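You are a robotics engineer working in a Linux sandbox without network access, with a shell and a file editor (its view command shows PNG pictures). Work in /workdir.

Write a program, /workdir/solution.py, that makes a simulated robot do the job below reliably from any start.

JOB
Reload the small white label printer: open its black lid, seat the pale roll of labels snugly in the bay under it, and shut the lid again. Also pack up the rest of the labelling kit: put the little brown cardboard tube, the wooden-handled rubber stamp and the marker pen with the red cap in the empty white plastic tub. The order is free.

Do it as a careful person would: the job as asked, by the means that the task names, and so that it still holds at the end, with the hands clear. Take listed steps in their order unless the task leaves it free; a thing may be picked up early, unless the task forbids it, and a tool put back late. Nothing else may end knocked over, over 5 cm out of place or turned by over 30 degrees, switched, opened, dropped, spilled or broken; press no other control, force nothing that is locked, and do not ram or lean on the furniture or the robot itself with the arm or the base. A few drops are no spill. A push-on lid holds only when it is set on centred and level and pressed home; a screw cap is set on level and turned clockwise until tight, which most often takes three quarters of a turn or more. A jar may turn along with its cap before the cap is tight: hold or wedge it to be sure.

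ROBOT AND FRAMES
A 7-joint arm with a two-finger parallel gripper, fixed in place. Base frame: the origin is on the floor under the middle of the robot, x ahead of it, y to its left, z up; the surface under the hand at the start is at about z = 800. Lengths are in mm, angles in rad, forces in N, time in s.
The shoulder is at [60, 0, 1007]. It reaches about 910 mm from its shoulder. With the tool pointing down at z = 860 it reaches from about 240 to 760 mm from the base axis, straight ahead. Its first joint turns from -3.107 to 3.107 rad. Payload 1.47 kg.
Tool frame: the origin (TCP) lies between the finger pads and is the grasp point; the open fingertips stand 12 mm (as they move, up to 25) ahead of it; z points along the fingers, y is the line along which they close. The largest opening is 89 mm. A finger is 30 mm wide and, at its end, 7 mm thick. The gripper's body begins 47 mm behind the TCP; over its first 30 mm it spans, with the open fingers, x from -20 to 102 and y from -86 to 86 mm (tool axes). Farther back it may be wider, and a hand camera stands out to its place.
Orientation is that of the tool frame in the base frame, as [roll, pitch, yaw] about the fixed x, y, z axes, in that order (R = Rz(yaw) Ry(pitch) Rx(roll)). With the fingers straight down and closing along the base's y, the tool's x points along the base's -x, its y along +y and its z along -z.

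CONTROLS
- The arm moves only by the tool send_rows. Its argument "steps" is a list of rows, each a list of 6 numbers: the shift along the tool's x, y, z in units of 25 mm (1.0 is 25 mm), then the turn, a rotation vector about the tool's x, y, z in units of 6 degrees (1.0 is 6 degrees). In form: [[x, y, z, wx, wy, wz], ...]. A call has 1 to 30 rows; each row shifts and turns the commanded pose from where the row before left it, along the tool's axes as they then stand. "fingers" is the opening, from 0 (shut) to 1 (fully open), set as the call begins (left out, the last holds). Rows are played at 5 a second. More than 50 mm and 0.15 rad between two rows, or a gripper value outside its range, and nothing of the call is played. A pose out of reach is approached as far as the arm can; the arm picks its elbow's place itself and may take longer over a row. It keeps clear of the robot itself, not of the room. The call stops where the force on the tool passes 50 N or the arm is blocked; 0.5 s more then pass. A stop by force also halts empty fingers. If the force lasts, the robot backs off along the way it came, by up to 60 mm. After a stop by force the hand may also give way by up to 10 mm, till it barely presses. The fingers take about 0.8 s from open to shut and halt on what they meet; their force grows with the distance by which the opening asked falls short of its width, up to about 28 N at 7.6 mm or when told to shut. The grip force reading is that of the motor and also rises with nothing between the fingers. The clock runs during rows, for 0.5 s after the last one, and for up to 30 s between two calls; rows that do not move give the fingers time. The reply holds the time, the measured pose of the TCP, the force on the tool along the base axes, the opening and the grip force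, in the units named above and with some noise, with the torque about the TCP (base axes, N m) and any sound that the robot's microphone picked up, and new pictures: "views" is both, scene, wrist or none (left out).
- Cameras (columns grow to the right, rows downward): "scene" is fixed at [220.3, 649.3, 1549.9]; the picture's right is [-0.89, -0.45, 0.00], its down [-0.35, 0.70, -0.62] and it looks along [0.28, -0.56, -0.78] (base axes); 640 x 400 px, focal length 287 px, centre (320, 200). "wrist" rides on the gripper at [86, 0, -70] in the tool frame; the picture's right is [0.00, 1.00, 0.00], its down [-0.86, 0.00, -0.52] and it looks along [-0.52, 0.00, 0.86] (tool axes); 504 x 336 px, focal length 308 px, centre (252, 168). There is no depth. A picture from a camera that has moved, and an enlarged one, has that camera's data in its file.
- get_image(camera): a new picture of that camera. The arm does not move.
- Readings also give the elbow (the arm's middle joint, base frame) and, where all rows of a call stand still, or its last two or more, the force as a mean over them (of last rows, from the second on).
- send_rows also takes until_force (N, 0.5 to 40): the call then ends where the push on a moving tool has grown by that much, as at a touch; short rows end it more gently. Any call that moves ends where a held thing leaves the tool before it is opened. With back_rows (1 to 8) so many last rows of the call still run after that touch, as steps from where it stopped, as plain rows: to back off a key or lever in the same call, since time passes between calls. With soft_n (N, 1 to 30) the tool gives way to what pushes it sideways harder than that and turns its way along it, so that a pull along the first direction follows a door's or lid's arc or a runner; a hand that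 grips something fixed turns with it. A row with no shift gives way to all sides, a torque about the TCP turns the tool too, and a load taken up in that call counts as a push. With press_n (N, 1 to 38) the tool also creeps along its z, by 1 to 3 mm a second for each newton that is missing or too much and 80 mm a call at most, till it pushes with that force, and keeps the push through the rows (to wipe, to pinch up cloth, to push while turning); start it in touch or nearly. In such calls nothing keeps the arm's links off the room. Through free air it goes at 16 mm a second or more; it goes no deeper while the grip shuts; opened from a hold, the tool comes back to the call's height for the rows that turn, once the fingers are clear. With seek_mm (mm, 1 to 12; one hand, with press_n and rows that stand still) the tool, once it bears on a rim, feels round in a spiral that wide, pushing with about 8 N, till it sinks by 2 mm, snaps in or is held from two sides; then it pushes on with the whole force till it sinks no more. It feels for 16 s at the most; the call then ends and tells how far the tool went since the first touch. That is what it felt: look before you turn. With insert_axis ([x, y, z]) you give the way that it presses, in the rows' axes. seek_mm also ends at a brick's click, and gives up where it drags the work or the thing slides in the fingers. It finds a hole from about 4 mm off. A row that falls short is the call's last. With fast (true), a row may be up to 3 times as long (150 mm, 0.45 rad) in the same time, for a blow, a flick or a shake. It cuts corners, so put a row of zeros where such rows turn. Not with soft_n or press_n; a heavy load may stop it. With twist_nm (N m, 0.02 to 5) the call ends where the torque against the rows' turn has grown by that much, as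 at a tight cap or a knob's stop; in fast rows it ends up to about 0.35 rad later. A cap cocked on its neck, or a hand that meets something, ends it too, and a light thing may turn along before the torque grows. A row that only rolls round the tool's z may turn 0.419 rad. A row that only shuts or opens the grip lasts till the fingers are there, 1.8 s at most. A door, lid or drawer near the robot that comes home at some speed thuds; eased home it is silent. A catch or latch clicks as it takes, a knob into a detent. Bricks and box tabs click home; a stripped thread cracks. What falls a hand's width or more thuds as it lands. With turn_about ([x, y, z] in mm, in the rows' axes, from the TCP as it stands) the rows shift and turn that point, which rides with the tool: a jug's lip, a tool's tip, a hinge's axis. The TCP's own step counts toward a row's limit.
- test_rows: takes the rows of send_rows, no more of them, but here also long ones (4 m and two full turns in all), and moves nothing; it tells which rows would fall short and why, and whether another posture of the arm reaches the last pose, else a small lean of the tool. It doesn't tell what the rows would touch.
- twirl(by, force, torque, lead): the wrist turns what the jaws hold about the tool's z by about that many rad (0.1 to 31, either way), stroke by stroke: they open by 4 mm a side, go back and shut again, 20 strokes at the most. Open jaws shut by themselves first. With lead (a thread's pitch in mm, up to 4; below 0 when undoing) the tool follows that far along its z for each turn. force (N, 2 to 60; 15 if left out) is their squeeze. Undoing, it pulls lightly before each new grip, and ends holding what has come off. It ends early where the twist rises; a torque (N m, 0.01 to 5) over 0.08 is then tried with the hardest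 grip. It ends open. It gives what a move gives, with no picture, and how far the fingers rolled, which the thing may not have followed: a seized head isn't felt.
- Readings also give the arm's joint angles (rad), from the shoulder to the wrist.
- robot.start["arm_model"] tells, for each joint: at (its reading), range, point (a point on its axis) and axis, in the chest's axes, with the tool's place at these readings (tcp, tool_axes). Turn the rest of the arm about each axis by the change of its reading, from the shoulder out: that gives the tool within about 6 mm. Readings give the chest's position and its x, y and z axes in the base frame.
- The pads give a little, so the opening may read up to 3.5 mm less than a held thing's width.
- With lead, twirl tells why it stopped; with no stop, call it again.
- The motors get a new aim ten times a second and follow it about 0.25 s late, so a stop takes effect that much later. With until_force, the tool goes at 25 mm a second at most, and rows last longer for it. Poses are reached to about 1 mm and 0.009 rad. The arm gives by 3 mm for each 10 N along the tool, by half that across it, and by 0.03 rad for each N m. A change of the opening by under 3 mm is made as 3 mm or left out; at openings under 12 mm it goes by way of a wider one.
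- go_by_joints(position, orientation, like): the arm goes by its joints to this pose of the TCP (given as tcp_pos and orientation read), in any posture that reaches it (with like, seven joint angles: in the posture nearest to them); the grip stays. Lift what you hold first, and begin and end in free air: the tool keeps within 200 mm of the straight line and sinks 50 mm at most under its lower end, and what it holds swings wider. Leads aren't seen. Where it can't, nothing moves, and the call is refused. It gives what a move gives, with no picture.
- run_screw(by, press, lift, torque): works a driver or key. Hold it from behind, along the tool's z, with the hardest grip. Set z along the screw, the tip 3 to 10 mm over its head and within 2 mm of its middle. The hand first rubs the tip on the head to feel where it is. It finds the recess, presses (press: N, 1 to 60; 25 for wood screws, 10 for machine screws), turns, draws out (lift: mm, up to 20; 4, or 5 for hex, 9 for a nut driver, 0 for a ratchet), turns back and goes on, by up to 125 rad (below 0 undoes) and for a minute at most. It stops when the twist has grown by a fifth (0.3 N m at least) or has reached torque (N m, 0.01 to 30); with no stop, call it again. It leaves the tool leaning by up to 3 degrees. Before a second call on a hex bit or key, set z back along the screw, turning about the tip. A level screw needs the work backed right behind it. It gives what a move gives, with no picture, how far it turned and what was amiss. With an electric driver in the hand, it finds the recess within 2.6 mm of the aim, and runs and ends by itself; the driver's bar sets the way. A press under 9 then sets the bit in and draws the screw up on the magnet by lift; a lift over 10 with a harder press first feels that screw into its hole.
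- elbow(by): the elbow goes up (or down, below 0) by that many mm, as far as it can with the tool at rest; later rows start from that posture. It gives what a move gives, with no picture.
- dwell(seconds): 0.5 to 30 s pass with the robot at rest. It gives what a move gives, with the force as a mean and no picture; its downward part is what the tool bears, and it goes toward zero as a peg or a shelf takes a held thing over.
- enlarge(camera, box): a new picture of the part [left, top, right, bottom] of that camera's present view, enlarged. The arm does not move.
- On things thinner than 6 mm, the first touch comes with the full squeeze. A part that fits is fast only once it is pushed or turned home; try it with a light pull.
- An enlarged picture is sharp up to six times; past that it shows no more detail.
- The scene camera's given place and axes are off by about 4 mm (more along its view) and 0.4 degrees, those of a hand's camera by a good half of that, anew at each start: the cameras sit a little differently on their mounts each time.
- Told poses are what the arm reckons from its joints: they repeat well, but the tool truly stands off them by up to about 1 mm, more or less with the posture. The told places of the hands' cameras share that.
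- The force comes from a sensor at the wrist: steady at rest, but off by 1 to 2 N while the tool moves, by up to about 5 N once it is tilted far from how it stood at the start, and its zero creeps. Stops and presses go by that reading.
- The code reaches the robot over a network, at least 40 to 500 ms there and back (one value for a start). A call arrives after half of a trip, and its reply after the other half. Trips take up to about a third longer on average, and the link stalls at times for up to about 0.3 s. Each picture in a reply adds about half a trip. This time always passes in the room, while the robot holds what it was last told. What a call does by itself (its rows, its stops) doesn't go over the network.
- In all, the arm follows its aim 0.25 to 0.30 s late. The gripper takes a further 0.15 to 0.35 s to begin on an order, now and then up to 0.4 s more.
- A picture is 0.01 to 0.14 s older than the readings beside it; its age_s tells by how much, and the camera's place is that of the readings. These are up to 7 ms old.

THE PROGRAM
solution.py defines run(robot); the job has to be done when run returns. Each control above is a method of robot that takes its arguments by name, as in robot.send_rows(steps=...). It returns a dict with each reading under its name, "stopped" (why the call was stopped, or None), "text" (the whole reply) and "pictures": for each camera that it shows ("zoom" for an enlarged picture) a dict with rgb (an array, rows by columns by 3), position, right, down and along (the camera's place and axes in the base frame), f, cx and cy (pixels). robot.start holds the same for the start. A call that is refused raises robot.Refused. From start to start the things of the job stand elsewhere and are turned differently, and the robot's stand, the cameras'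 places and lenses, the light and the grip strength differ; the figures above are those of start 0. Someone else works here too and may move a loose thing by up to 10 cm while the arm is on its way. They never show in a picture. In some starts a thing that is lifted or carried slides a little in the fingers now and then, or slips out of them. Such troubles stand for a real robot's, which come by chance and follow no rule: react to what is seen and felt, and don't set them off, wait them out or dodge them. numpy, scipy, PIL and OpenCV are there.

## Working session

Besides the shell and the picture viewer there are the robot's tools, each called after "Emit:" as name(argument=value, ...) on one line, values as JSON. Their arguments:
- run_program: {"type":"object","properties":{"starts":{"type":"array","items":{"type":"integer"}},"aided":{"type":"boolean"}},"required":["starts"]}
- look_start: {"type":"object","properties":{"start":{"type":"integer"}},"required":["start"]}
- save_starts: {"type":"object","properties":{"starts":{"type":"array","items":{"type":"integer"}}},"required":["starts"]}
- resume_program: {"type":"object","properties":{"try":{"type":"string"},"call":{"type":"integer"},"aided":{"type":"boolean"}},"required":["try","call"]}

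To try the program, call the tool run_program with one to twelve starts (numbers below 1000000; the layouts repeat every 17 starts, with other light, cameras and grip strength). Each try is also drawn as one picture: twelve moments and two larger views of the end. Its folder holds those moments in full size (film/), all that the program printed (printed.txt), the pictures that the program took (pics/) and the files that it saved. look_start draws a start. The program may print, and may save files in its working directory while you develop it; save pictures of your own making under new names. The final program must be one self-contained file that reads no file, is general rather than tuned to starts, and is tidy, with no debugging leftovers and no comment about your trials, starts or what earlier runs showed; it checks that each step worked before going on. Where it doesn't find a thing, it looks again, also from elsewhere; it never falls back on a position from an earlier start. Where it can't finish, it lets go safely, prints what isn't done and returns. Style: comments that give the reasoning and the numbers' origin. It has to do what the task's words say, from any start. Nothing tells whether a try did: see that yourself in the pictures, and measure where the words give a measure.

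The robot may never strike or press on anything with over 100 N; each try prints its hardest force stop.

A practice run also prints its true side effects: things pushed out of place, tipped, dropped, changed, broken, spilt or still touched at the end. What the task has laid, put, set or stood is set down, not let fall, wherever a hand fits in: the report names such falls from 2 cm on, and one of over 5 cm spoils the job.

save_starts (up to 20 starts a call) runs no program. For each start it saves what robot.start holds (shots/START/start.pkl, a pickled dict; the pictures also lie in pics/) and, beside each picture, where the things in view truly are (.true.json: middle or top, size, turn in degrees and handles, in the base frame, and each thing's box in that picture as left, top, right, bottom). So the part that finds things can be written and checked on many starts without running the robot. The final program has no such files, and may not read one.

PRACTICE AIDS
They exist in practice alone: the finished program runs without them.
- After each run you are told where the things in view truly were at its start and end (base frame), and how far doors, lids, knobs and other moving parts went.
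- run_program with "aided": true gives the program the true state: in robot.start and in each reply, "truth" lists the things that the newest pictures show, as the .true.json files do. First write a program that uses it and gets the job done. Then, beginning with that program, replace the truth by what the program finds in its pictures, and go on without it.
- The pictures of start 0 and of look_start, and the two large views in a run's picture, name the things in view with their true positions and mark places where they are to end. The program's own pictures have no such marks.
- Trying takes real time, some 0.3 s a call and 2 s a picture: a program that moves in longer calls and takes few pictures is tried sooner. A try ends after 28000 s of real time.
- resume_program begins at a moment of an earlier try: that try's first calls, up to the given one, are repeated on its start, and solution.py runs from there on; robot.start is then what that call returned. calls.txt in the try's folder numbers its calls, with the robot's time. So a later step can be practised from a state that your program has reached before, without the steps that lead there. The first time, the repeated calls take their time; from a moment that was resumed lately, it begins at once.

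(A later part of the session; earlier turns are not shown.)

```bash
cd /workdir && wc -l src/*.py && cat src/a_head.py src/b_models.py
```

```text
  106 src/a_head.py
  130 src/b_models.py
  260 src/c_vision.py
  138 src/d_arm.py
  181 src/e_plan.py
  400 src/f_job.py
   38 src/z_dev.py
 1253 total
"""Reload the label printer and pack the rest of the labelling kit into the empty tub.

Everything is found with the hand camera, by fitting the outlines of simple solid models to
its pictures. Each thing is looked at again just before it is touched, since it may have been
moved, and every grip, set-down and lid stroke is checked before the next step begins.

Lengths are in mm, angles in rad, forces in N. A thing's own frame has its origin on the
surface that it rests on, x along its length and z up. Its pose is (x, y, z, yaw) in the base
frame. The hand's orientation is given as a heading (where its camera side points) and a lean
(a level vector: which way the fingertips tilt from straight down, and by how much).
"""
import copy
import itertools
from dataclasses import dataclass, replace
from functools import cached_property

import cv2
import numpy as np
from scipy.spatial.transform import Rotation

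TABLE = 800.0                           # height of the counter
UP = np.array([0.0, 0.0, 1.0])
UPRIGHT = np.zeros(3)                   # no lean


# ---------------------------------------------------------------------------------- geometry

def ahead(angle):
    """The level unit vector with this heading."""
    return np.array([np.cos(angle), np.sin(angle), 0.0])


def wrap(angle, period=2 * np.pi):
    return (angle + period / 2) % period - period / 2


def turn(rotvec):
    return Rotation.from_rotvec(rotvec).as_matrix()


def to_base(pose, points):
    return np.asarray(points, float) @ turn(UP * pose[3]).T + pose[:3]


def to_own(pose, points):
    return (np.asarray(points, float) - pose[:3]) @ turn(UP * pose[3])


def tool_axes(heading, lean=UPRIGHT):
    return turn(np.cross(lean, UP)) @ turn(UP * heading) @ np.diag([1.0, -1.0, -1.0])


def heading_and_lean(axes):
    """The inverse of tool_axes."""
    level = axes[:, 2] * [1, 1, 0]
    size = np.linalg.norm(level)
    lean = level * np.arctan2(size, -axes[2, 2]) / max(size, 1e-9)
    x = turn(np.cross(UP, lean)) @ axes[:, 0]
    return np.arctan2(x[1], x[0]), lean


def box(xs, ys, zs):
    return np.array(list(itertools.product(xs, ys, zs)), float)


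def circle(radius, count=24):
    angles = np.arange(count) * 2 * np.pi / count
    return radius * np.cos(angles), radius * np.sin(angles)


def rod(radius, start, end):
    """A cylinder that lies on the ground along x."""
    y, z = circle(radius)
    return np.vstack([np.c_[np.full_like(y, x), y, z + radius] for x in (start, end)])


def discs(*levels):
    """A solid of revolution about z, from (radius, height) pairs."""
    return np.vstack([np.c_[(*circle(radius), np.full(24, z))] for radius, z in levels])


def rounded(half_x, half_y, radius, z):
    """A level rectangle with round corners."""
    x, y = circle(radius, 32)
    return np.c_[x + np.sign(x + 1e-6) * (half_x - radius),
                 y + np.sign(y + 1e-6) * (half_y - radius), np.full(32, z)]


def skin(solids, spacing):
    """Points about this far apart on the faces of the boxes that enclose these solids."""
    points = []
    for solid in solids:
        low, high = solid.min(0), solid.max(0)
        grid = box(*(np.linspace(a, b, max(round((b - a) / spacing), 1) + 1)
                     for a, b in zip(low, high)))
        points.append(grid[((grid == low) | (grid == high)).any(1)])
    return np.vstack(points)


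def box_distance(points, solid):
    """Signed distance from the box that encloses the points of `solid`."""
    low, high = solid.min(0), solid.max(0)
    out = np.maximum(low - points, points - high)
    return np.linalg.norm(np.maximum(out, 0), axis=-1) + np.minimum(out.max(-1), 0)


# ------------------------------------------------------------------------------------ models

@dataclass(eq=False)
class Shape:
    """A thing in one resting position, as convex parts. Later parts hide earlier ones."""
    parts: list                         # (colour, corner points)
    key: int                            # the part whose colour blob starts a search
    period: float                       # the turn after which it looks the same again
    grain: float                        # half the width of its narrowest part, 8 at most
    filled: tuple = None                # the parts that show one even colour (default: all)

    def tipped(self, rotvec):
        """The same thing after it has fallen over by this rotation."""
        parts = [(colour, points @ turn(rotvec).T) for colour, points in self.parts]
        every = np.vstack([points for _, points in parts])
        shift = (every.min(0) + every.max(0)) / 2 * [1, 1, 0] + UP * every[:, 2].min()
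        return Shape([(colour, points - shift) for colour, points in parts],
                     self.key, 2 * np.pi, self.grain, self.filled)


# The sizes below are those of the things themselves.
ROLL_RADIUS, ROLL_LENGTH = 24.0, 57.0
TUBE_RADIUS, TUBE_LENGTH = 6.0, 57.0
PEN_RADIUS = 8.5
KNOB_RADIUS, KNOB_HEIGHT = 16.0, 62.0
TUB_HALF = np.array([93.0, 68.0])       # the outside of its 7 mm wide rim
TUB_CORNER, TUB_HEIGHT, TUB_FLOOR = 22.0, 60.0, 4.0
TUB_TAPER = 0.19                        # its walls draw in by 10 mm from rim to floor
# The printer's x runs from its paper tray to the hinge at its back.
HINGE = np.array([92.0, 0.0, 75.0])
BAY = np.array([53.0, 0.0, 14.0])       # middle of the floor of the 68 mm square bay
BAY_RIM, LID_TOP = 72.0, 78.0
TAB, TAB_WIDTH = np.array([22.0, 0.0, 87.0]), 32.0
LID_AJAR, LID_OPEN = np.radians([54, 105])      # half way, and at the hinge's stop

ROLL = Shape([("pale", rod(ROLL_RADIUS, -ROLL_LENGTH / 2, ROLL_LENGTH / 2))], 0, np.pi, 8)
ROLL_ON_END = Shape([("pale", discs((ROLL_RADIUS, 0), (ROLL_RADIUS, ROLL_LENGTH)))], 0, 0.1, 8)
TUBE = Shape([("wood", rod(TUBE_RADIUS, -TUBE_LENGTH / 2, TUBE_LENGTH / 2))], 0, np.pi, 5)
PEN = Shape([("red", rod(PEN_RADIUS, -67, -59)), ("pale", rod(PEN_RADIUS, -59, 23)),
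             ("red", rod(9, 25, 65))], 2, 2 * np.pi, 6)
STAMP = Shape([("wood", box((-30, 30), (-14, 14), (3, 18))),
               ("wood", discs((7.5, 18), (7.5, 36))),
               ("wood", discs((7.5, 36), (14.5, 54), (KNOB_RADIUS, KNOB_HEIGHT), (15, 68),
                              (11.5, 74), (5, 78)))],
              2, np.pi, 7, filled=(1, 2))       # the block bears a white label
# A fallen stamp rests on its knob and on a long or on a short edge of its block.
STAMP_ON_SIDE = STAMP.tipped([np.pi / 2, 0, 0])
STAMP_ON_END = STAMP.tipped([0, np.radians(107), 0])
TUB = Shape([("pale", rounded(*TUB_HALF, TUB_CORNER, TUB_HEIGHT - 4))], 0, np.pi, 8)


def swung(points, angle):
    """Points of the shut lid, once it is open by this angle."""
    return (np.asarray(points, float) - HINGE) @ turn([0, angle, 0]).T + HINGE


def printer_shape(lid_angle):
    body = np.vstack([rounded(41, 39, 6, z) for z in (10, 61)]) + [-27, 0, 0]
    return Shape([("green", box((-92, -68), (-33, 33), (33, 34))),
                  ("pale", box((14, 92), (-39, 39), (6, BAY_RIM))),
                  ("pale", body),
                  ("dark", swung(box((14, 92), (-39, 39), (73, LID_TOP)), lid_angle)),
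                  ("dark", swung(box((19, 25), (-16, 16), (LID_TOP, 96)), lid_angle))],
                 2, 2 * np.pi, 8, filled=(0, 1, 2, 3))


PRINTER_SHUT, PRINTER_AJAR, PRINTER_OPEN = map(printer_shape, (0.0, LID_AJAR, LID_OPEN))

SHAPES = {"printer": [PRINTER_SHUT, PRINTER_AJAR, PRINTER_OPEN], "tub": [TUB], "roll": [ROLL, ROLL_ON_END], "pen": [PEN],
          "stamp": [STAMP, STAMP_ON_SIDE, STAMP_ON_END], "tube": [TUBE]}


@dataclass(eq=False)
class Thing:
    shape: Shape
    pose: np.ndarray
    score: float = 1.0                  # how well the picture matched, 0 to 1
    seen: float = 1.0                   # the share of its outline that was in the picture

    def solids(self):
        return [to_base(self.pose, points) for _, points in self.shape.parts]

    def distance(self, points):
        """Signed distance of base frame points from this thing; for the tub, from its wall."""
        own = to_own(self.pose, points)
        if self.shape is not TUB:
            return np.min([box_distance(own, solid) for _, solid in self.shape.parts], axis=0)
        depth = TUB_HEIGHT - own[..., 2]
        across = np.abs(beyond_rim(own) + 3.5 + TUB_TAPER * np.maximum(depth, 0)) - 3.5
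        return np.where(depth > 0, across, np.hypot(np.maximum(across, 0), depth))


def beyond_rim(own):
    """How far points in the tub's frame lie outside its rim, seen from above."""
    out = np.abs(own[..., :2]) - TUB_HALF + TUB_CORNER
    return (np.linalg.norm(np.maximum(out, 0), axis=-1) + np.minimum(out.max(-1), 0)
            - TUB_CORNER)


CAMERA = np.array([86.0, 0.0, -70.0])   # in the tool frame
CAMERA_TILT = np.arcsin(0.5174)         # it looks back toward the fingertips by this much
FULL_OPENING = 89.0


def tip_length(opening):
    """How far the fingertips stand ahead of the TCP: 12 mm wide open, 25 mm at most.

    The fingers swing on 55 mm links, which stand straight at an opening of 18 mm.
    """
    return np.sqrt(55.0 ** 2 - (opening / 2 - 9) ** 2) - 30.0


def finger_boxes(opening):
    """Both fingers in the tool frame: tip plate, the rib on its back, joint and knuckle."""
    tip, half = tip_length(opening), opening / 2
    one = [box((-15, 15), (half, half + 7), (tip - 38, tip)),
           box((-8, 8), (half + 7, half + 14), (tip - 38, tip - 7)),
           box((-16, 16), (half, half + 18), (tip - 50, tip - 35)),
           box((-13, 13), (half + 10, half + 33), (tip - 68, tip - 47)),
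           box((-13, 13), (half + 20, half + 42), (tip - 95, tip - 66))]
    return one + [solid * [1, -1, 1] for solid in one]


def hand_points(opening):
    """Points all over the fingers, the gripper's body and the camera, in the tool frame."""
    body = [box((-20, 20), (-60, 60), (-77, -47)), box((-45, 45), (-60, 60), (-150, -77)),
            box((20, 102), (-20, 20), (-100, -55))]
    return np.vstack([skin(finger_boxes(opening), 11), skin(body, 20)])
```

```bash
cd /workdir && cat src/c_vision.py
```

```text
# ------------------------------------------------------------------------------------ vision

def ramp(value, low, high):
    """0 at `low`, 1 at `high`, straight in between."""
    return np.clip((value - low) / (high - low), 0, 1)


def blur(image, sigma):
    return cv2.GaussianBlur(image, (0, 0), sigma)


def log_colour(rgb):
    """Brightness, red over green and green over blue, as logarithms: light only shifts them."""
    log = np.log(rgb + 4)
    return np.stack([log.mean(-1), log[..., 0] - log[..., 1], log[..., 1] - log[..., 2]], -1)


def mat_colour(colours, guess):
    """The commonest colour near `guess`. Exposure changes with the view, tint hardly does."""
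    colours = colours[::4, ::4].reshape(-1, 3)
    for spread in ([0.3, 0.04, 0.04], [0.15, 0.03, 0.03], [0.1, 0.03, 0.03]):
        weights = np.exp(-0.5 * (((colours - guess) / spread) ** 2).sum(1)) + 1e-12
        guess = weights @ colours / weights.sum()
    return guess


def bare_ground(colours):
    """1 on large smooth areas. Fruit, crates and bowls are full of edges."""
    colours = blur(colours, 1.0) * np.float32([1, 2, 2])
    slope = np.sqrt((np.array(np.gradient(colours, axis=(0, 1))) ** 2).sum((0, 3)))
    smooth = cv2.morphologyEx(np.uint8(slope < 0.03), cv2.MORPH_OPEN, np.ones((5, 5)))
    _, areas, sizes, _ = cv2.connectedComponentsWithStats(smooth)
    return np.float32(sizes[areas, cv2.CC_STAT_AREA] > 4000) * smooth


class View:
    """A picture of the hand camera, with its colours taken relative to the grey mat."""

    def __init__(self, reply, mat=None, offset=(0.0, 0.0), held=()):
        picture = reply["pictures"]["wrist"]
        self.axes = np.array([picture[k] for k in ("right", "down", "along")], float)
        self.position = np.array(picture["position"], float) + np.dot(offset, self.axes[:2])
        self.focal = picture["f"]
        self.centre = np.array([picture["cx"], picture["cy"]]) - 0.5    # as array indices
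        rgb = blur(picture["rgb"].astype(np.float32), 0.6)
        self.size = rgb.shape[:2]
        colours = log_colour(rgb)
        if mat is None:                 # the mat fills most of the middle of a first view
            rows, columns = self.size
            middle = colours[rows // 8:rows * 5 // 8, columns // 3:columns * 5 // 6]
            mat = np.median(middle.reshape(-1, 3), axis=0)
        self.mat = mat_colour(colours, mat)
        self.light, warm, yellow = np.moveaxis((colours - self.mat).astype(np.float32), -1, 0)
        # Typical (light, warm, yellow): white things (0.7, 0, 0.1), the tub (0.55, -0.07, 0),
        # wood and card (0.3, 0.18, 0.35), the cap (0, 0.9, 0.1), the tray (-0.35, -0.35, 0.2).
        pale = (ramp(self.light, 0.12, 0.35) * ramp(np.abs(warm), 0.2, 0.13)
                * ramp(yellow, 0.33, 0.25) * ramp(warm + yellow, -0.22, -0.14))
        self.match = {
            "pale": pale, "dark": 1 - pale,
            "wood": ramp(yellow, 0.14, 0.25) * ramp(warm, 0.03, 0.1) * ramp(warm, 0.6, 0.45),
            "red": ramp(warm - yellow, 0.1, 0.3) * ramp(warm, 0.2, 0.35),
            "green": ramp(warm, -0.08, -0.2)}
        # Edges are placed on plain differences, which blur alike on both of their sides. Each
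        # is scaled so that a clear edge of that colour gives a step of about 2.
        scale = np.exp(self.mat[0] + np.array([[2, 1], [-1, 1], [-1, -2]]) @ self.mat[1:] / 3)
        red, green, blue = np.moveaxis(rgb / scale.astype(np.float32), -1, 0)
        self.edge = {"pale": (red + green + blue) * 1.3, "wood": (red - blue) * 5,
                     "red": (red - green) * 4, "green": (green - red) * 12}
        self.blurred = {}
        self.bare = bare_ground(colours)
        tcp = np.array(reply["tcp_pos"], float)
        axes = Rotation.from_euler("xyz", reply["orientation"]).as_matrix()
        own = [solid @ axes.T + tcp for solid in finger_boxes(reply["width"]) + list(held)]
        self.visible = 1 - self.cover(own, 5).astype(np.float32)

    def project(self, points):
        local = (points - self.position) @ self.axes.T
        return self.centre + self.focal * local[..., :2] / np.maximum(local[..., 2:], 5)

    def on_level(self, pixel, height):
        """Where the ray through a pixel meets the level plane at this height."""
        ray = np.append((np.asarray(pixel) - self.centre) / self.focal, 1) @ self.axes
        return self.position + ray * (height - self.position[2]) / min(ray[2], -1e-3)

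    def pixel_size(self, points):
        return np.maximum((points - self.position) @ self.axes[2], 5) / self.focal

    def cover(self, solids, margin=0):
        """The pixels that these convex solids cover."""
        mask = np.zeros(self.size, np.uint8)
        for solid in solids:
            corners = np.clip(self.project(solid), -5000, 5000).round().astype(np.int32)
            cv2.fillConvexPoly(mask, cv2.convexHull(corners), 1)
        return cv2.dilate(mask, np.ones((2 * margin + 1,) * 2, np.uint8))

    def without(self, things):
        """This view, with the parts that these things take up left out."""
        view = copy.copy(self)
        solids = [solid for thing in things for solid in thing.solids()]
        view.visible = self.visible * (1 - self.cover(solids, 2))
        return view

    def share(self, image, points):
        """The mean of an image over those of the points that are in view."""
        pixels = self.project(points)[None]
        shown = self.sample(self.visible, pixels)
        return (self.sample(image, pixels) * shown).sum() / (shown.sum() + 0.5)

    def ground_map(self, things):
        """1 on bare ground, -1 on clutter, 0 where the hand or one of the things is in the way."""
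        known = np.zeros(self.size, bool)
        for thing in things:            # dark fruit may hang over the tub's rim
            own = blur(self.light, 3) > 0.1 if thing.shape is TUB else True
            known |= (self.cover(thing.solids(), 8) > 0) & own
        # Mere lines, such as the mat's border and the edges of shadows, are no clutter.
        clutter = cv2.morphologyEx(np.uint8((self.bare == 0) & ~known), cv2.MORPH_OPEN,
                                   np.ones((15, 15)))
        return (self.bare - clutter) * self.visible

    @staticmethod
    def sample(image, pixels, outside=0.0):
        pixels = np.ascontiguousarray(pixels, np.float32)
        return cv2.remap(image, pixels, None, cv2.INTER_LINEAR, borderValue=outside)

    def edge_map(self, colour, reach):
        """The edge image of a colour, smoothed to suit samples `reach` pixels off the edge."""
        step = max(round(np.log2(reach) * 2), 0)
        if (colour, step) not in self.blurred:
            self.blurred[colour, step] = blur(self.edge[colour], 0.55 * 2 ** (step / 2))
        return self.blurred[colour, step]


class Template:
    """What a shape should look like near one pose: points on its outline and inside it."""

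    def __init__(self, view, shape, pose):
        self.view = view
        hulls = []
        for _, points in shape.parts:
            pixels = view.project(to_base(pose, points)).astype(np.float32)
            order = cv2.convexHull(pixels, returnPoints=False)[:, 0]
            sides = np.roll(pixels[order], -1, 0) - pixels[order]
            lengths = np.linalg.norm(sides, axis=1) + 1e-6
            normals = sides[:, ::-1] * [1, -1] / lengths[:, None]
            hulls.append((points[order], lengths, normals, (normals * pixels[order]).sum(1)))
        colours = np.array([colour for colour, _ in shape.parts] + ["none"])

        def part_at(pixels):
            top = np.full(len(pixels), -1)
            for index, (_, _, normals, limits) in enumerate(hulls):
                top[(pixels @ normals.T <= limits).all(1)] = index
            return top

        spacing = sum(hull[1].sum() for hull in hulls) / 140
        self.outline, self.inside = [], []
        for index, (corners, lengths, normals, _) in enumerate(hulls):
            ends = np.cumsum(lengths)
            along = np.arange(0.5 * min(spacing, ends[-1]), ends[-1], spacing)
            side = np.searchsorted(ends, along)
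            share = ((ends[side] - along) / lengths[side])[:, None]
            points = corners[side] * share + np.roll(corners, -1, 0)[side] * (1 - share)
            pixels, normals = view.project(to_base(pose, points)), normals[side]
            within, beyond = part_at(pixels - normals), colours[part_at(pixels + 2 * normals)]
            colour = colours[index]
            keep = (within == index) & (beyond != colour)
            if colour == "dark":        # the lid is as dark as the mat: only its edge on white
                keep, normals = keep & (beyond == "pale"), -normals
            if keep.any():
                self.outline.append(("pale" if colour == "dark" else colour,
                                     points[keep], normals[keep]))
            if shape.filled is None or index in shape.filled:
                middle = points.mean(0)
                inner = np.vstack([middle + (points[::3] - middle) * k for k in (0.25, 0.65)])
                inner = inner[part_at(view.project(to_base(pose, inner))) == index]
                if len(inner):
                    self.inside.append((colour, inner))

    def pixels(self, poses, points):
        cos, sin = np.cos(poses[:, 3:]), np.sin(poses[:, 3:])
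        x, y, z = points.T
        turned = np.stack([cos * x - sin * y, sin * x + cos * y, z + 0 * cos], -1)
        return self.view.project(turned + poses[:, None, :3])

    def rate(self, poses, reach):
        """(match, share of the outline in view) for each pose.

        The match is the colour step across the outline, `reach` pixels to either side, times
        the share of the inside that has the right colour.
        """
        view = self.view
        steps, shown, fills, fill_shown = [], [], [], []
        for colour, points, normals in self.outline:
            pixels, image = self.pixels(poses, points), view.edge_map(colour, reach)
            inner, outer = pixels - reach * normals, pixels + reach * normals
            steps.append(np.tanh(view.sample(image, inner) - view.sample(image, outer)))
            shown.append(view.sample(view.visible, inner) * view.sample(view.visible, outer))
        for colour, points in self.inside:
            pixels = self.pixels(poses, points)
            fills.append(view.sample(view.match[colour], pixels))
            fill_shown.append(view.sample(view.visible, pixels))
        if not steps or not fills:
            return np.zeros(len(poses)), np.zeros(len(poses))
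        steps, shown, fills, fill_shown = map(np.hstack, (steps, shown, fills, fill_shown))
        step = np.maximum((steps * shown).sum(1), 0) / (shown.sum(1) + 3)
        fill = (fills * fill_shown).sum(1) / (fill_shown.sum(1) + 0.5)
        return step * fill, shown.mean(1)


def best_nearby(view, shape, pose, step, turns):
    """The best pose on a grid two steps to each side, and `turns` steps round."""
    radius = max(np.linalg.norm(points[:, :2], axis=1).max() for _, points in shape.parts)
    shifts = np.arange(-2, 3) * step
    grid = itertools.product(shifts, shifts, [0], np.arange(-turns, turns + 1) * step / radius)
    poses = pose + np.array(list(grid))
    reach = max(max(step, 1.8) / view.pixel_size(pose[:3]), 1.5)    # models are good to 2 mm
    score, seen = Template(view, shape, pose).rate(poses, reach)
    best = np.argmax(score * ramp(seen, 0.2, 0.5))      # do not slide out of the picture
    return Thing(shape, poses[best], score[best], seen[best])


def refine(view, thing):
    """Fit a thing that lies within about 15 mm of its given pose, to a quarter of a mm."""
    step = thing.shape.grain
    while step > 0.15:
        thing = best_nearby(view, thing.shape, thing.pose, step, 2)
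        step *= 0.55
    return thing


def search(view, shape, allowed, ground=TABLE):
    """Fit the shape to the blobs of its colour at which allowed(point) holds; best first."""
    colour, points = shape.parts[shape.key]
    half = np.ptp(points, axis=0)[:2].min() / 2
    key = points.mean(0) * [1, 1, 0] + UP * (points[:, 2].max() - min(half, 12))
    radius = half / view.pixel_size(view.on_level(view.centre, ground + key[2]))
    shrink = max(radius / 4, 1)         # blobs show as well in a smaller picture
    image = cv2.resize(view.match[colour] * view.visible, None, fx=1 / shrink, fy=1 / shrink,
                       interpolation=cv2.INTER_AREA)
    blobs = blur(image, 0.7 * radius / shrink) - blur(image, 1.8 * radius / shrink)
    rough = []
    for _ in range(30):
        row, column = np.unravel_index(blobs.argmax(), blobs.shape)
        if blobs[row, column] < 0.1 or len(rough) == 8:
            break
        cv2.circle(blobs, (int(column), int(row)), int(1.5 * radius / shrink) + 1, 0, -1)
        spot = view.on_level((np.array([column, row]) + 0.5) * shrink - 0.5, ground + key[2])
        if allowed(spot):
            starts = [np.append(spot - turn(UP * yaw) @ key, yaw)
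                      for yaw in np.arange(0, shape.period - 0.01, np.pi / 12)]
            rough.append(max((best_nearby(view, shape, pose, shape.grain, 1) for pose in starts),
                             key=trust))
    return sorted((refine(view, thing) for thing in rough if thing.score > 0.15),
                  key=trust, reverse=True)


def trust(thing):
    """A match counts for less where much of the thing was hidden."""
    return thing.score * (0.4 + 0.6 * ramp(thing.seen, 0.3, 0.9))
```

```bash
cd /workdir && cat src/d_arm.py src/e_plan.py
```

```text
# --------------------------------------------------------------------------------------- arm

SHOULDER = np.array([60.0, 0.0, 1007.0])
EASY_REACH, FULL_REACH = 595.0, 625.0   # of the wrist's centre; the arm is straight at 635
MOST_TWIST = np.radians(150)            # the last joint stops at 175 degrees


class Trouble(Exception):
    """A step did not work out."""


def azimuth(point):
    return np.arctan2(point[1] - SHOULDER[1], point[0] - SHOULDER[0])


@dataclass(eq=False)
class Hand:
    """A pose of the hand. Its heading is not wrapped, so that turns keep off the joint's stop."""
    tcp: np.ndarray
    heading: float
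    lean: np.ndarray

    @classmethod
    def of(cls, tcp, axes, twist=0.0):
        return cls(np.array(tcp, float), *heading_and_lean(axes)).unwound(twist)

    @classmethod
    def with_tips(cls, point, axes, opening):
        """The pose that has the middle of the fingertips at this point."""
        return cls.of(point - axes[:, 2] * tip_length(opening), axes)

    @classmethod
    def looking_down(cls, camera, heading):
        """The pose that has the camera at this point, looking straight down."""
        axes = tool_axes(heading, ahead(heading) * CAMERA_TILT)
        return cls.of(camera - axes @ CAMERA, axes)

    @cached_property
    def axes(self):
        return tool_axes(self.heading, self.lean)

    def unwound(self, twist=0.0):
        """The same pose, its heading written within half a turn of outward plus `twist`."""
        middle = azimuth(self.tcp) + twist
        return Hand(self.tcp, middle + wrap(self.heading - middle), self.lean)

    def shifted(self, by):
        return Hand(self.tcp + by, self.heading, self.lean)

    def to_base(self, points):
        return points @ self.axes.T + self.tcp

    def to_tool(self, points):
        return (points - self.tcp) @ self.axes

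    def twist(self):
        return abs(self.heading - azimuth(self.tcp))

    def reach(self):
        """From shoulder to wrist centre, which lies 247 mm behind the TCP and 76 mm inward."""
        along = self.axes[:, 2]
        outward = self.tcp - SHOULDER
        outward = outward - along * (outward @ along)
        wrist = self.tcp - 247 * along - 76 * outward / np.linalg.norm(outward)
        return np.linalg.norm(wrist - SHOULDER)

    def within_reach(self):
        """This pose, drawn toward the robot as far as the arm needs."""
        hand = self
        while hand.reach() > FULL_REACH and hand.tcp[0] > 400:
            hand = hand.shifted(-5 * ahead(azimuth(hand.tcp)))
        return hand

    def way_to(self, goal, step):
        """Poses up to the goal, at most `step` mm and 0.135 rad apart (a row may turn 0.15)."""
        shift, spin, tilt = goal.tcp - self.tcp, goal.heading - self.heading, goal.lean - self.lean
        turned = np.hypot(spin, np.linalg.norm(tilt))
        count = int(max(np.linalg.norm(shift) / step, turned / 0.135)) + 1
        return [Hand(self.tcp + t * shift, self.heading + t * spin, self.lean + t * tilt)
                for t in np.arange(1, count + 1) / count]


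class Arm:
    def __init__(self, robot):
        self.robot = robot
        self.note(robot.start)

    def note(self, reply):
        axes = Rotation.from_euler("xyz", reply["orientation"]).as_matrix()
        self.hand = Hand.of(reply["tcp_pos"], axes, twist=-reply["joint angles"][6])
        self.opening = reply["width"]
        self.reply = reply
        return reply

    def follow(self, goals, step=45, opening=None, **options):
        """Go through these poses in straight lines. Returns why it stopped early, if it did."""
        way = [self.hand]
        for goal in goals:
            way += way[-1].way_to(goal, step)
        if opening is not None:
            options["fingers"] = float(np.clip(opening / FULL_OPENING, 0, 1))
        for first in range(1, len(way), 30):
            part = [self.hand] + way[first:first + 30]
            rows = [[*a.to_tool(b.tcp) / 25,
                     *Rotation.from_matrix(a.axes.T @ b.axes).as_rotvec(degrees=True) / 6]
                    for a, b in zip(part, part[1:])]
            reply = self.note(self.robot.send_rows(steps=np.array(rows).tolist(), **options))
            if reply["stopped"]:
                return reply["stopped"]
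            # At the limit of its reach or of a joint, the arm falls short without a stop.
            if (np.linalg.norm(self.hand.tcp - part[-1].tcp) > 6
                    or np.abs(self.hand.axes - part[-1].axes).max() > 0.06):
                return "the arm fell short"
        return None

    def move(self, *goals, **options):
        stop = self.follow(goals, **options)
        if stop:
            raise Trouble(f"a move ended early: {stop}")

    def grip(self, opening):
        """Drive the fingers and give them a second to get there. Returns the opening read."""
        self.note(self.robot.send_rows(steps=[[0.0] * 6] * 5,
                                       fingers=float(np.clip(opening / FULL_OPENING, 0, 1))))
        return self.opening

    def picture(self):
        """A picture of the hand camera. The still row lets the arm settle for it."""
        return self.note(self.robot.send_rows(steps=[[0.0] * 6], views="wrist"))

    def unwind(self):
        """Bring the joints back to a plain posture, elbow up, high over the counter."""
        point = SHOULDER + 380 * ahead(azimuth(self.hand.tcp)) + 130 * UP
        angle = float(azimuth(point))
        self.note(self.robot.go_by_joints(position=point.tolist(), orientation=[np.pi, 0, angle],
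                                          like=[angle, -0.3, 0, 1.6, 0, 1.6, 0]))


# ---------------------------------------------------------------------------------- planning

HOVER = 110.0                           # a thing is approached from this far above
RELEASE = 5.0                           # each finger opens by this much to let go
LEANS = np.radians([0, 12, -12, 24, -24])


@dataclass(eq=False)
class Grip:
    """A way to hold a thing, in the thing's own frame."""
    point: np.ndarray                   # what comes between the pads
    depth: float                        # how far the fingertips go past that point
    width: float
    heading: float
    lean: float                         # toward the heading
    play: float                         # room beside each finger on the way down
    penalty: float = 0.0

    def opening(self):
        return self.width + 2 * self.play

    def hand(self, pose, roll=0.0):
        """The hand on a thing at this pose; `roll` turns both about the thing's length."""
        axes = (turn(UP * pose[3]) @ turn([roll, 0, 0])
                @ tool_axes(self.heading, ahead(self.heading) * self.lean))
        return Hand.with_tips(to_base(pose, self.point) + axes[:, 2] * self.depth, axes, self.width)


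def grips(point, depth, width, headings, leans=LEANS, penalty=0.0):
    for heading, lean, play in itertools.product(headings, leans, (11.0, 6.0)):
        # The lower corner of a leaning finger, 15 mm from its middle, stays 2 mm off the ground.
        deepest = (point[2] - 2 - 15 * abs(np.sin(lean))) / np.cos(lean)
        yield Grip(np.array(point, float), min(depth, deepest), width, heading, lean, play,
                   penalty + (play < 10) + max(2 - deepest, 0) * 0.5)


ACROSS, BY_ENDS = (0.0, np.pi), (np.pi / 2, -np.pi / 2)     # headings on a thing's x
# Roll and fingers together are wider than the bay, so the roll goes in held by the top 11 mm
# of its ends. It then slides the last 2 cm, where no finger fits.
ROLL_DEPTH = 11.0
SEATING_GRIPS = list(grips((0, 0, 2 * ROLL_RADIUS - ROLL_DEPTH), 0, ROLL_LENGTH, BY_ENDS, [0.0]))
GRIPS = {
    PEN: list(grips((0, 0, PEN_RADIUS), 6, 2 * PEN_RADIUS, ACROSS)),
    TUBE: [*grips((0, 0, TUBE_RADIUS), 4, 2 * TUBE_RADIUS, ACROSS, penalty=1.0),
           *grips((0, 0, TUBE_RADIUS), 4, TUBE_LENGTH, BY_ENDS)],
    STAMP: list(grips((0, 0, KNOB_HEIGHT), 14, 2 * KNOB_RADIUS, np.arange(12) * np.pi / 6)),
    ROLL: [*grips((0, 0, ROLL_RADIUS), 10, 2 * ROLL_RADIUS, ACROSS),
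           *grips((0, 0, ROLL_RADIUS), 0, ROLL_LENGTH, BY_ENDS)]}
for fallen, headings in ((STAMP_ON_SIDE, BY_ENDS), (STAMP_ON_END, ACROSS)):
    knob = fallen.parts[2][1][48:72].mean(0)        # the middle of the knob's widest disc
    GRIPS[fallen] = list(grips(knob, 12, 2 * KNOB_RADIUS, headings))


def strain(hand):
    """The cost of a pose to the arm, with the hover above it: 0 is easy, 50 is out of reach."""
    reach = max(hand.reach(), hand.shifted(UP * HOVER).reach())
    return (3 * ramp(reach, EASY_REACH, FULL_REACH) + 3 * ramp(hand.twist(), 1.0, MOST_TWIST)
            + 3 * np.linalg.norm(hand.lean) + max(reach - FULL_REACH, 0)
            + 50 * (hand.twist() > MOST_TWIST))


def crowding(gap):
    """The cost of passing a thing by this gap: none from 10 mm on, 10 at 2 mm, then steep."""
    return 10 * ramp(gap, 10, 2) ** 2 + 5 * np.maximum(2 - gap, 0)


class Counter:
    """What is known of the counter: the things of the job, and where other things stand."""

    def __init__(self):
        self.things = {}
        self.maps = []                  # (view, its ground map)

    def others(self, *names):
        return [thing for name, thing in self.things.items() if name not in names]

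    def add_map(self, view):
        self.maps.append((view, view.ground_map(self.things.values())))

    @staticmethod
    def gap(points, things):
        """The least distance of each set of points from these things."""
        return np.min([thing.distance(points).min(-1) for thing in things]
                      + [np.full(points.shape[:-2], 100.0)], axis=0)

    def clutter(self, points):
        """How many of each set of points may lie in other things.

        A point is clear if some picture shows bare ground behind it. How high the clutter is
        stays unknown, so high points count less: tubs of fruit end 120 mm above the counter
        and few things pass 220 mm. What shows nearer than x = 340 is the robot's own foot.
        """
        marks = np.array([view.sample(ground, view.project(points)) for view, ground in self.maps]
                         + [np.zeros(points.shape[:-1])])
        blocked = (marks.min(0) < -0.5) & (marks.max(0) < 0.5) & (points[..., 0] > 340)
        chance = np.interp(points[..., 2] - TABLE, [60, 125, 220], [1, 0.05, 0])
        return (blocked * chance).sum(-1)

    def risk(self, hands, points, things):
        """The cost of having these tool frame points at each of these poses."""
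        points = np.array([hand.to_base(points) for hand in hands])
        return crowding(self.gap(points, things)) + np.minimum(0.5 * self.clutter(points), 15)

    def grip_costs(self, name, choices, obstacles):
        """{grip: cost} for taking a thing in each of these ways, cheapest first."""
        costs = {}
        for grip in choices:
            hand = grip.hand(self.things[name].pose)
            risk = self.risk([hand], hand_points(grip.opening()), obstacles)[0]
            costs[grip] = grip.penalty + strain(hand) + risk
        return dict(sorted(costs.items(), key=lambda entry: entry[1]))

    def spots_in_tub(self, name, shape):
        """(cost, pose) of the places on the tub's floor that have room for this shape."""
        tub = self.things["tub"]
        inside = [thing for thing in self.others(name, "tub") if self.in_tub(thing.pose[:3])]
        body = skin([points for _, points in shape.parts], 12)
        grid = box(np.arange(-48, 49, 12), np.arange(-36, 37, 9), [TUB_FLOOR])
        spots = []
        for yaw in np.arange(24) * np.pi / 12:
            points = grid[:, None] + body @ turn(UP * yaw).T
            room = -beyond_rim(points).max(1) - 17      # rim and taper take 17 mm
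            # Things go toward the sides, which leaves room for the next.
            costs = (0.3 * crowding(room + 3) + 0.5 * crowding(self.gap(to_base(tub.pose, points),
                                                                        inside))
                     - 0.03 * np.linalg.norm(grid[:, :2] * [1, 2], axis=1))
            spots += [(cost, np.append(to_base(tub.pose, point), tub.pose[3] + yaw))
                      for cost, point in zip(costs[room > 0], grid[room > 0])]
        return sorted(spots, key=lambda spot: spot[0])[:300]

    def spots_on_mat(self, name, near):
        """(cost, pose) of bare places round a point, with room for the hand on all sides."""
        grid = box(np.arange(360, 640, 20), np.arange(-100, 500, 20), [TABLE])
        patch = grid[:, None] + np.vstack([discs((radius, 10)) for radius in (25, 50, 75)])
        costs = (crowding(self.gap(patch, self.others(name)) - 10) + self.clutter(patch)
                 + 0.01 * np.linalg.norm(grid[:, :2] - near[:2], axis=1))
        return [(costs[index], np.append(grid[index], yaw))
                for index in np.argsort(costs)[:10] for yaw in np.arange(12) * np.pi / 6]

    def in_tub(self, point):
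        return "tub" in self.things and beyond_rim(to_own(self.things["tub"].pose, point)) < -7

    def best_place(self, name, shape, grip, spots):
        """(cost, pose, hand) of the best of these spots for a thing that is held this way."""
        options = []
        for roll in LEANS if shape in (PEN, TUBE) and grip.heading in ACROSS else [0.0]:
            for yaw in {pose[3] for _, pose in spots}:
                hand = grip.hand(np.array([0, 0, 0, yaw]), roll)
                # A finger that is rolled down meets the ground before the thing does.
                tips = hand.to_base(np.vstack(finger_boxes(grip.width + 2 * RELEASE)))
                hand = hand.shifted(UP * max(1 - tips[:, 2].min(), 0))
                for cost, pose in spots:
                    if pose[3] == yaw:
                        there = hand.shifted(pose[:3]).unwound()
                        options.append((cost + strain(there), pose, there))
        options.sort(key=lambda option: option[0])
        points, best = hand_points(grip.width + 2 * RELEASE), (np.inf, None, None)
        while options and options[0][0] < best[0] - 0.3:
            batch, options = options[:50], options[50:]
            risks = self.risk([hand for _, _, hand in batch], points, self.others(name))
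            for (cost, pose, hand), risk in zip(batch, risks):
                if cost + risk < best[0]:
                    best = (cost + risk, pose, hand)
        return best

    def packing_grip(self, name):
        """The grip that suits both where a thing lies and where it is to go in the tub."""
        shape = self.things[name].shape
        spots = self.spots_in_tub(name, shape)
        tried, best = set(), (np.inf, None)
        for grip, cost in self.grip_costs(name, GRIPS[shape], self.others(name)).items():
            if cost + spots[0][0] > best[0]:
                break
            if (grip.width, grip.lean) not in tried:        # the others fit the tub alike
                tried.add((grip.width, grip.lean))
                total = cost + self.best_place(name, shape, grip, spots)[0]
                if total < best[0]:
                    best = (total, grip)
        return best[1]
```

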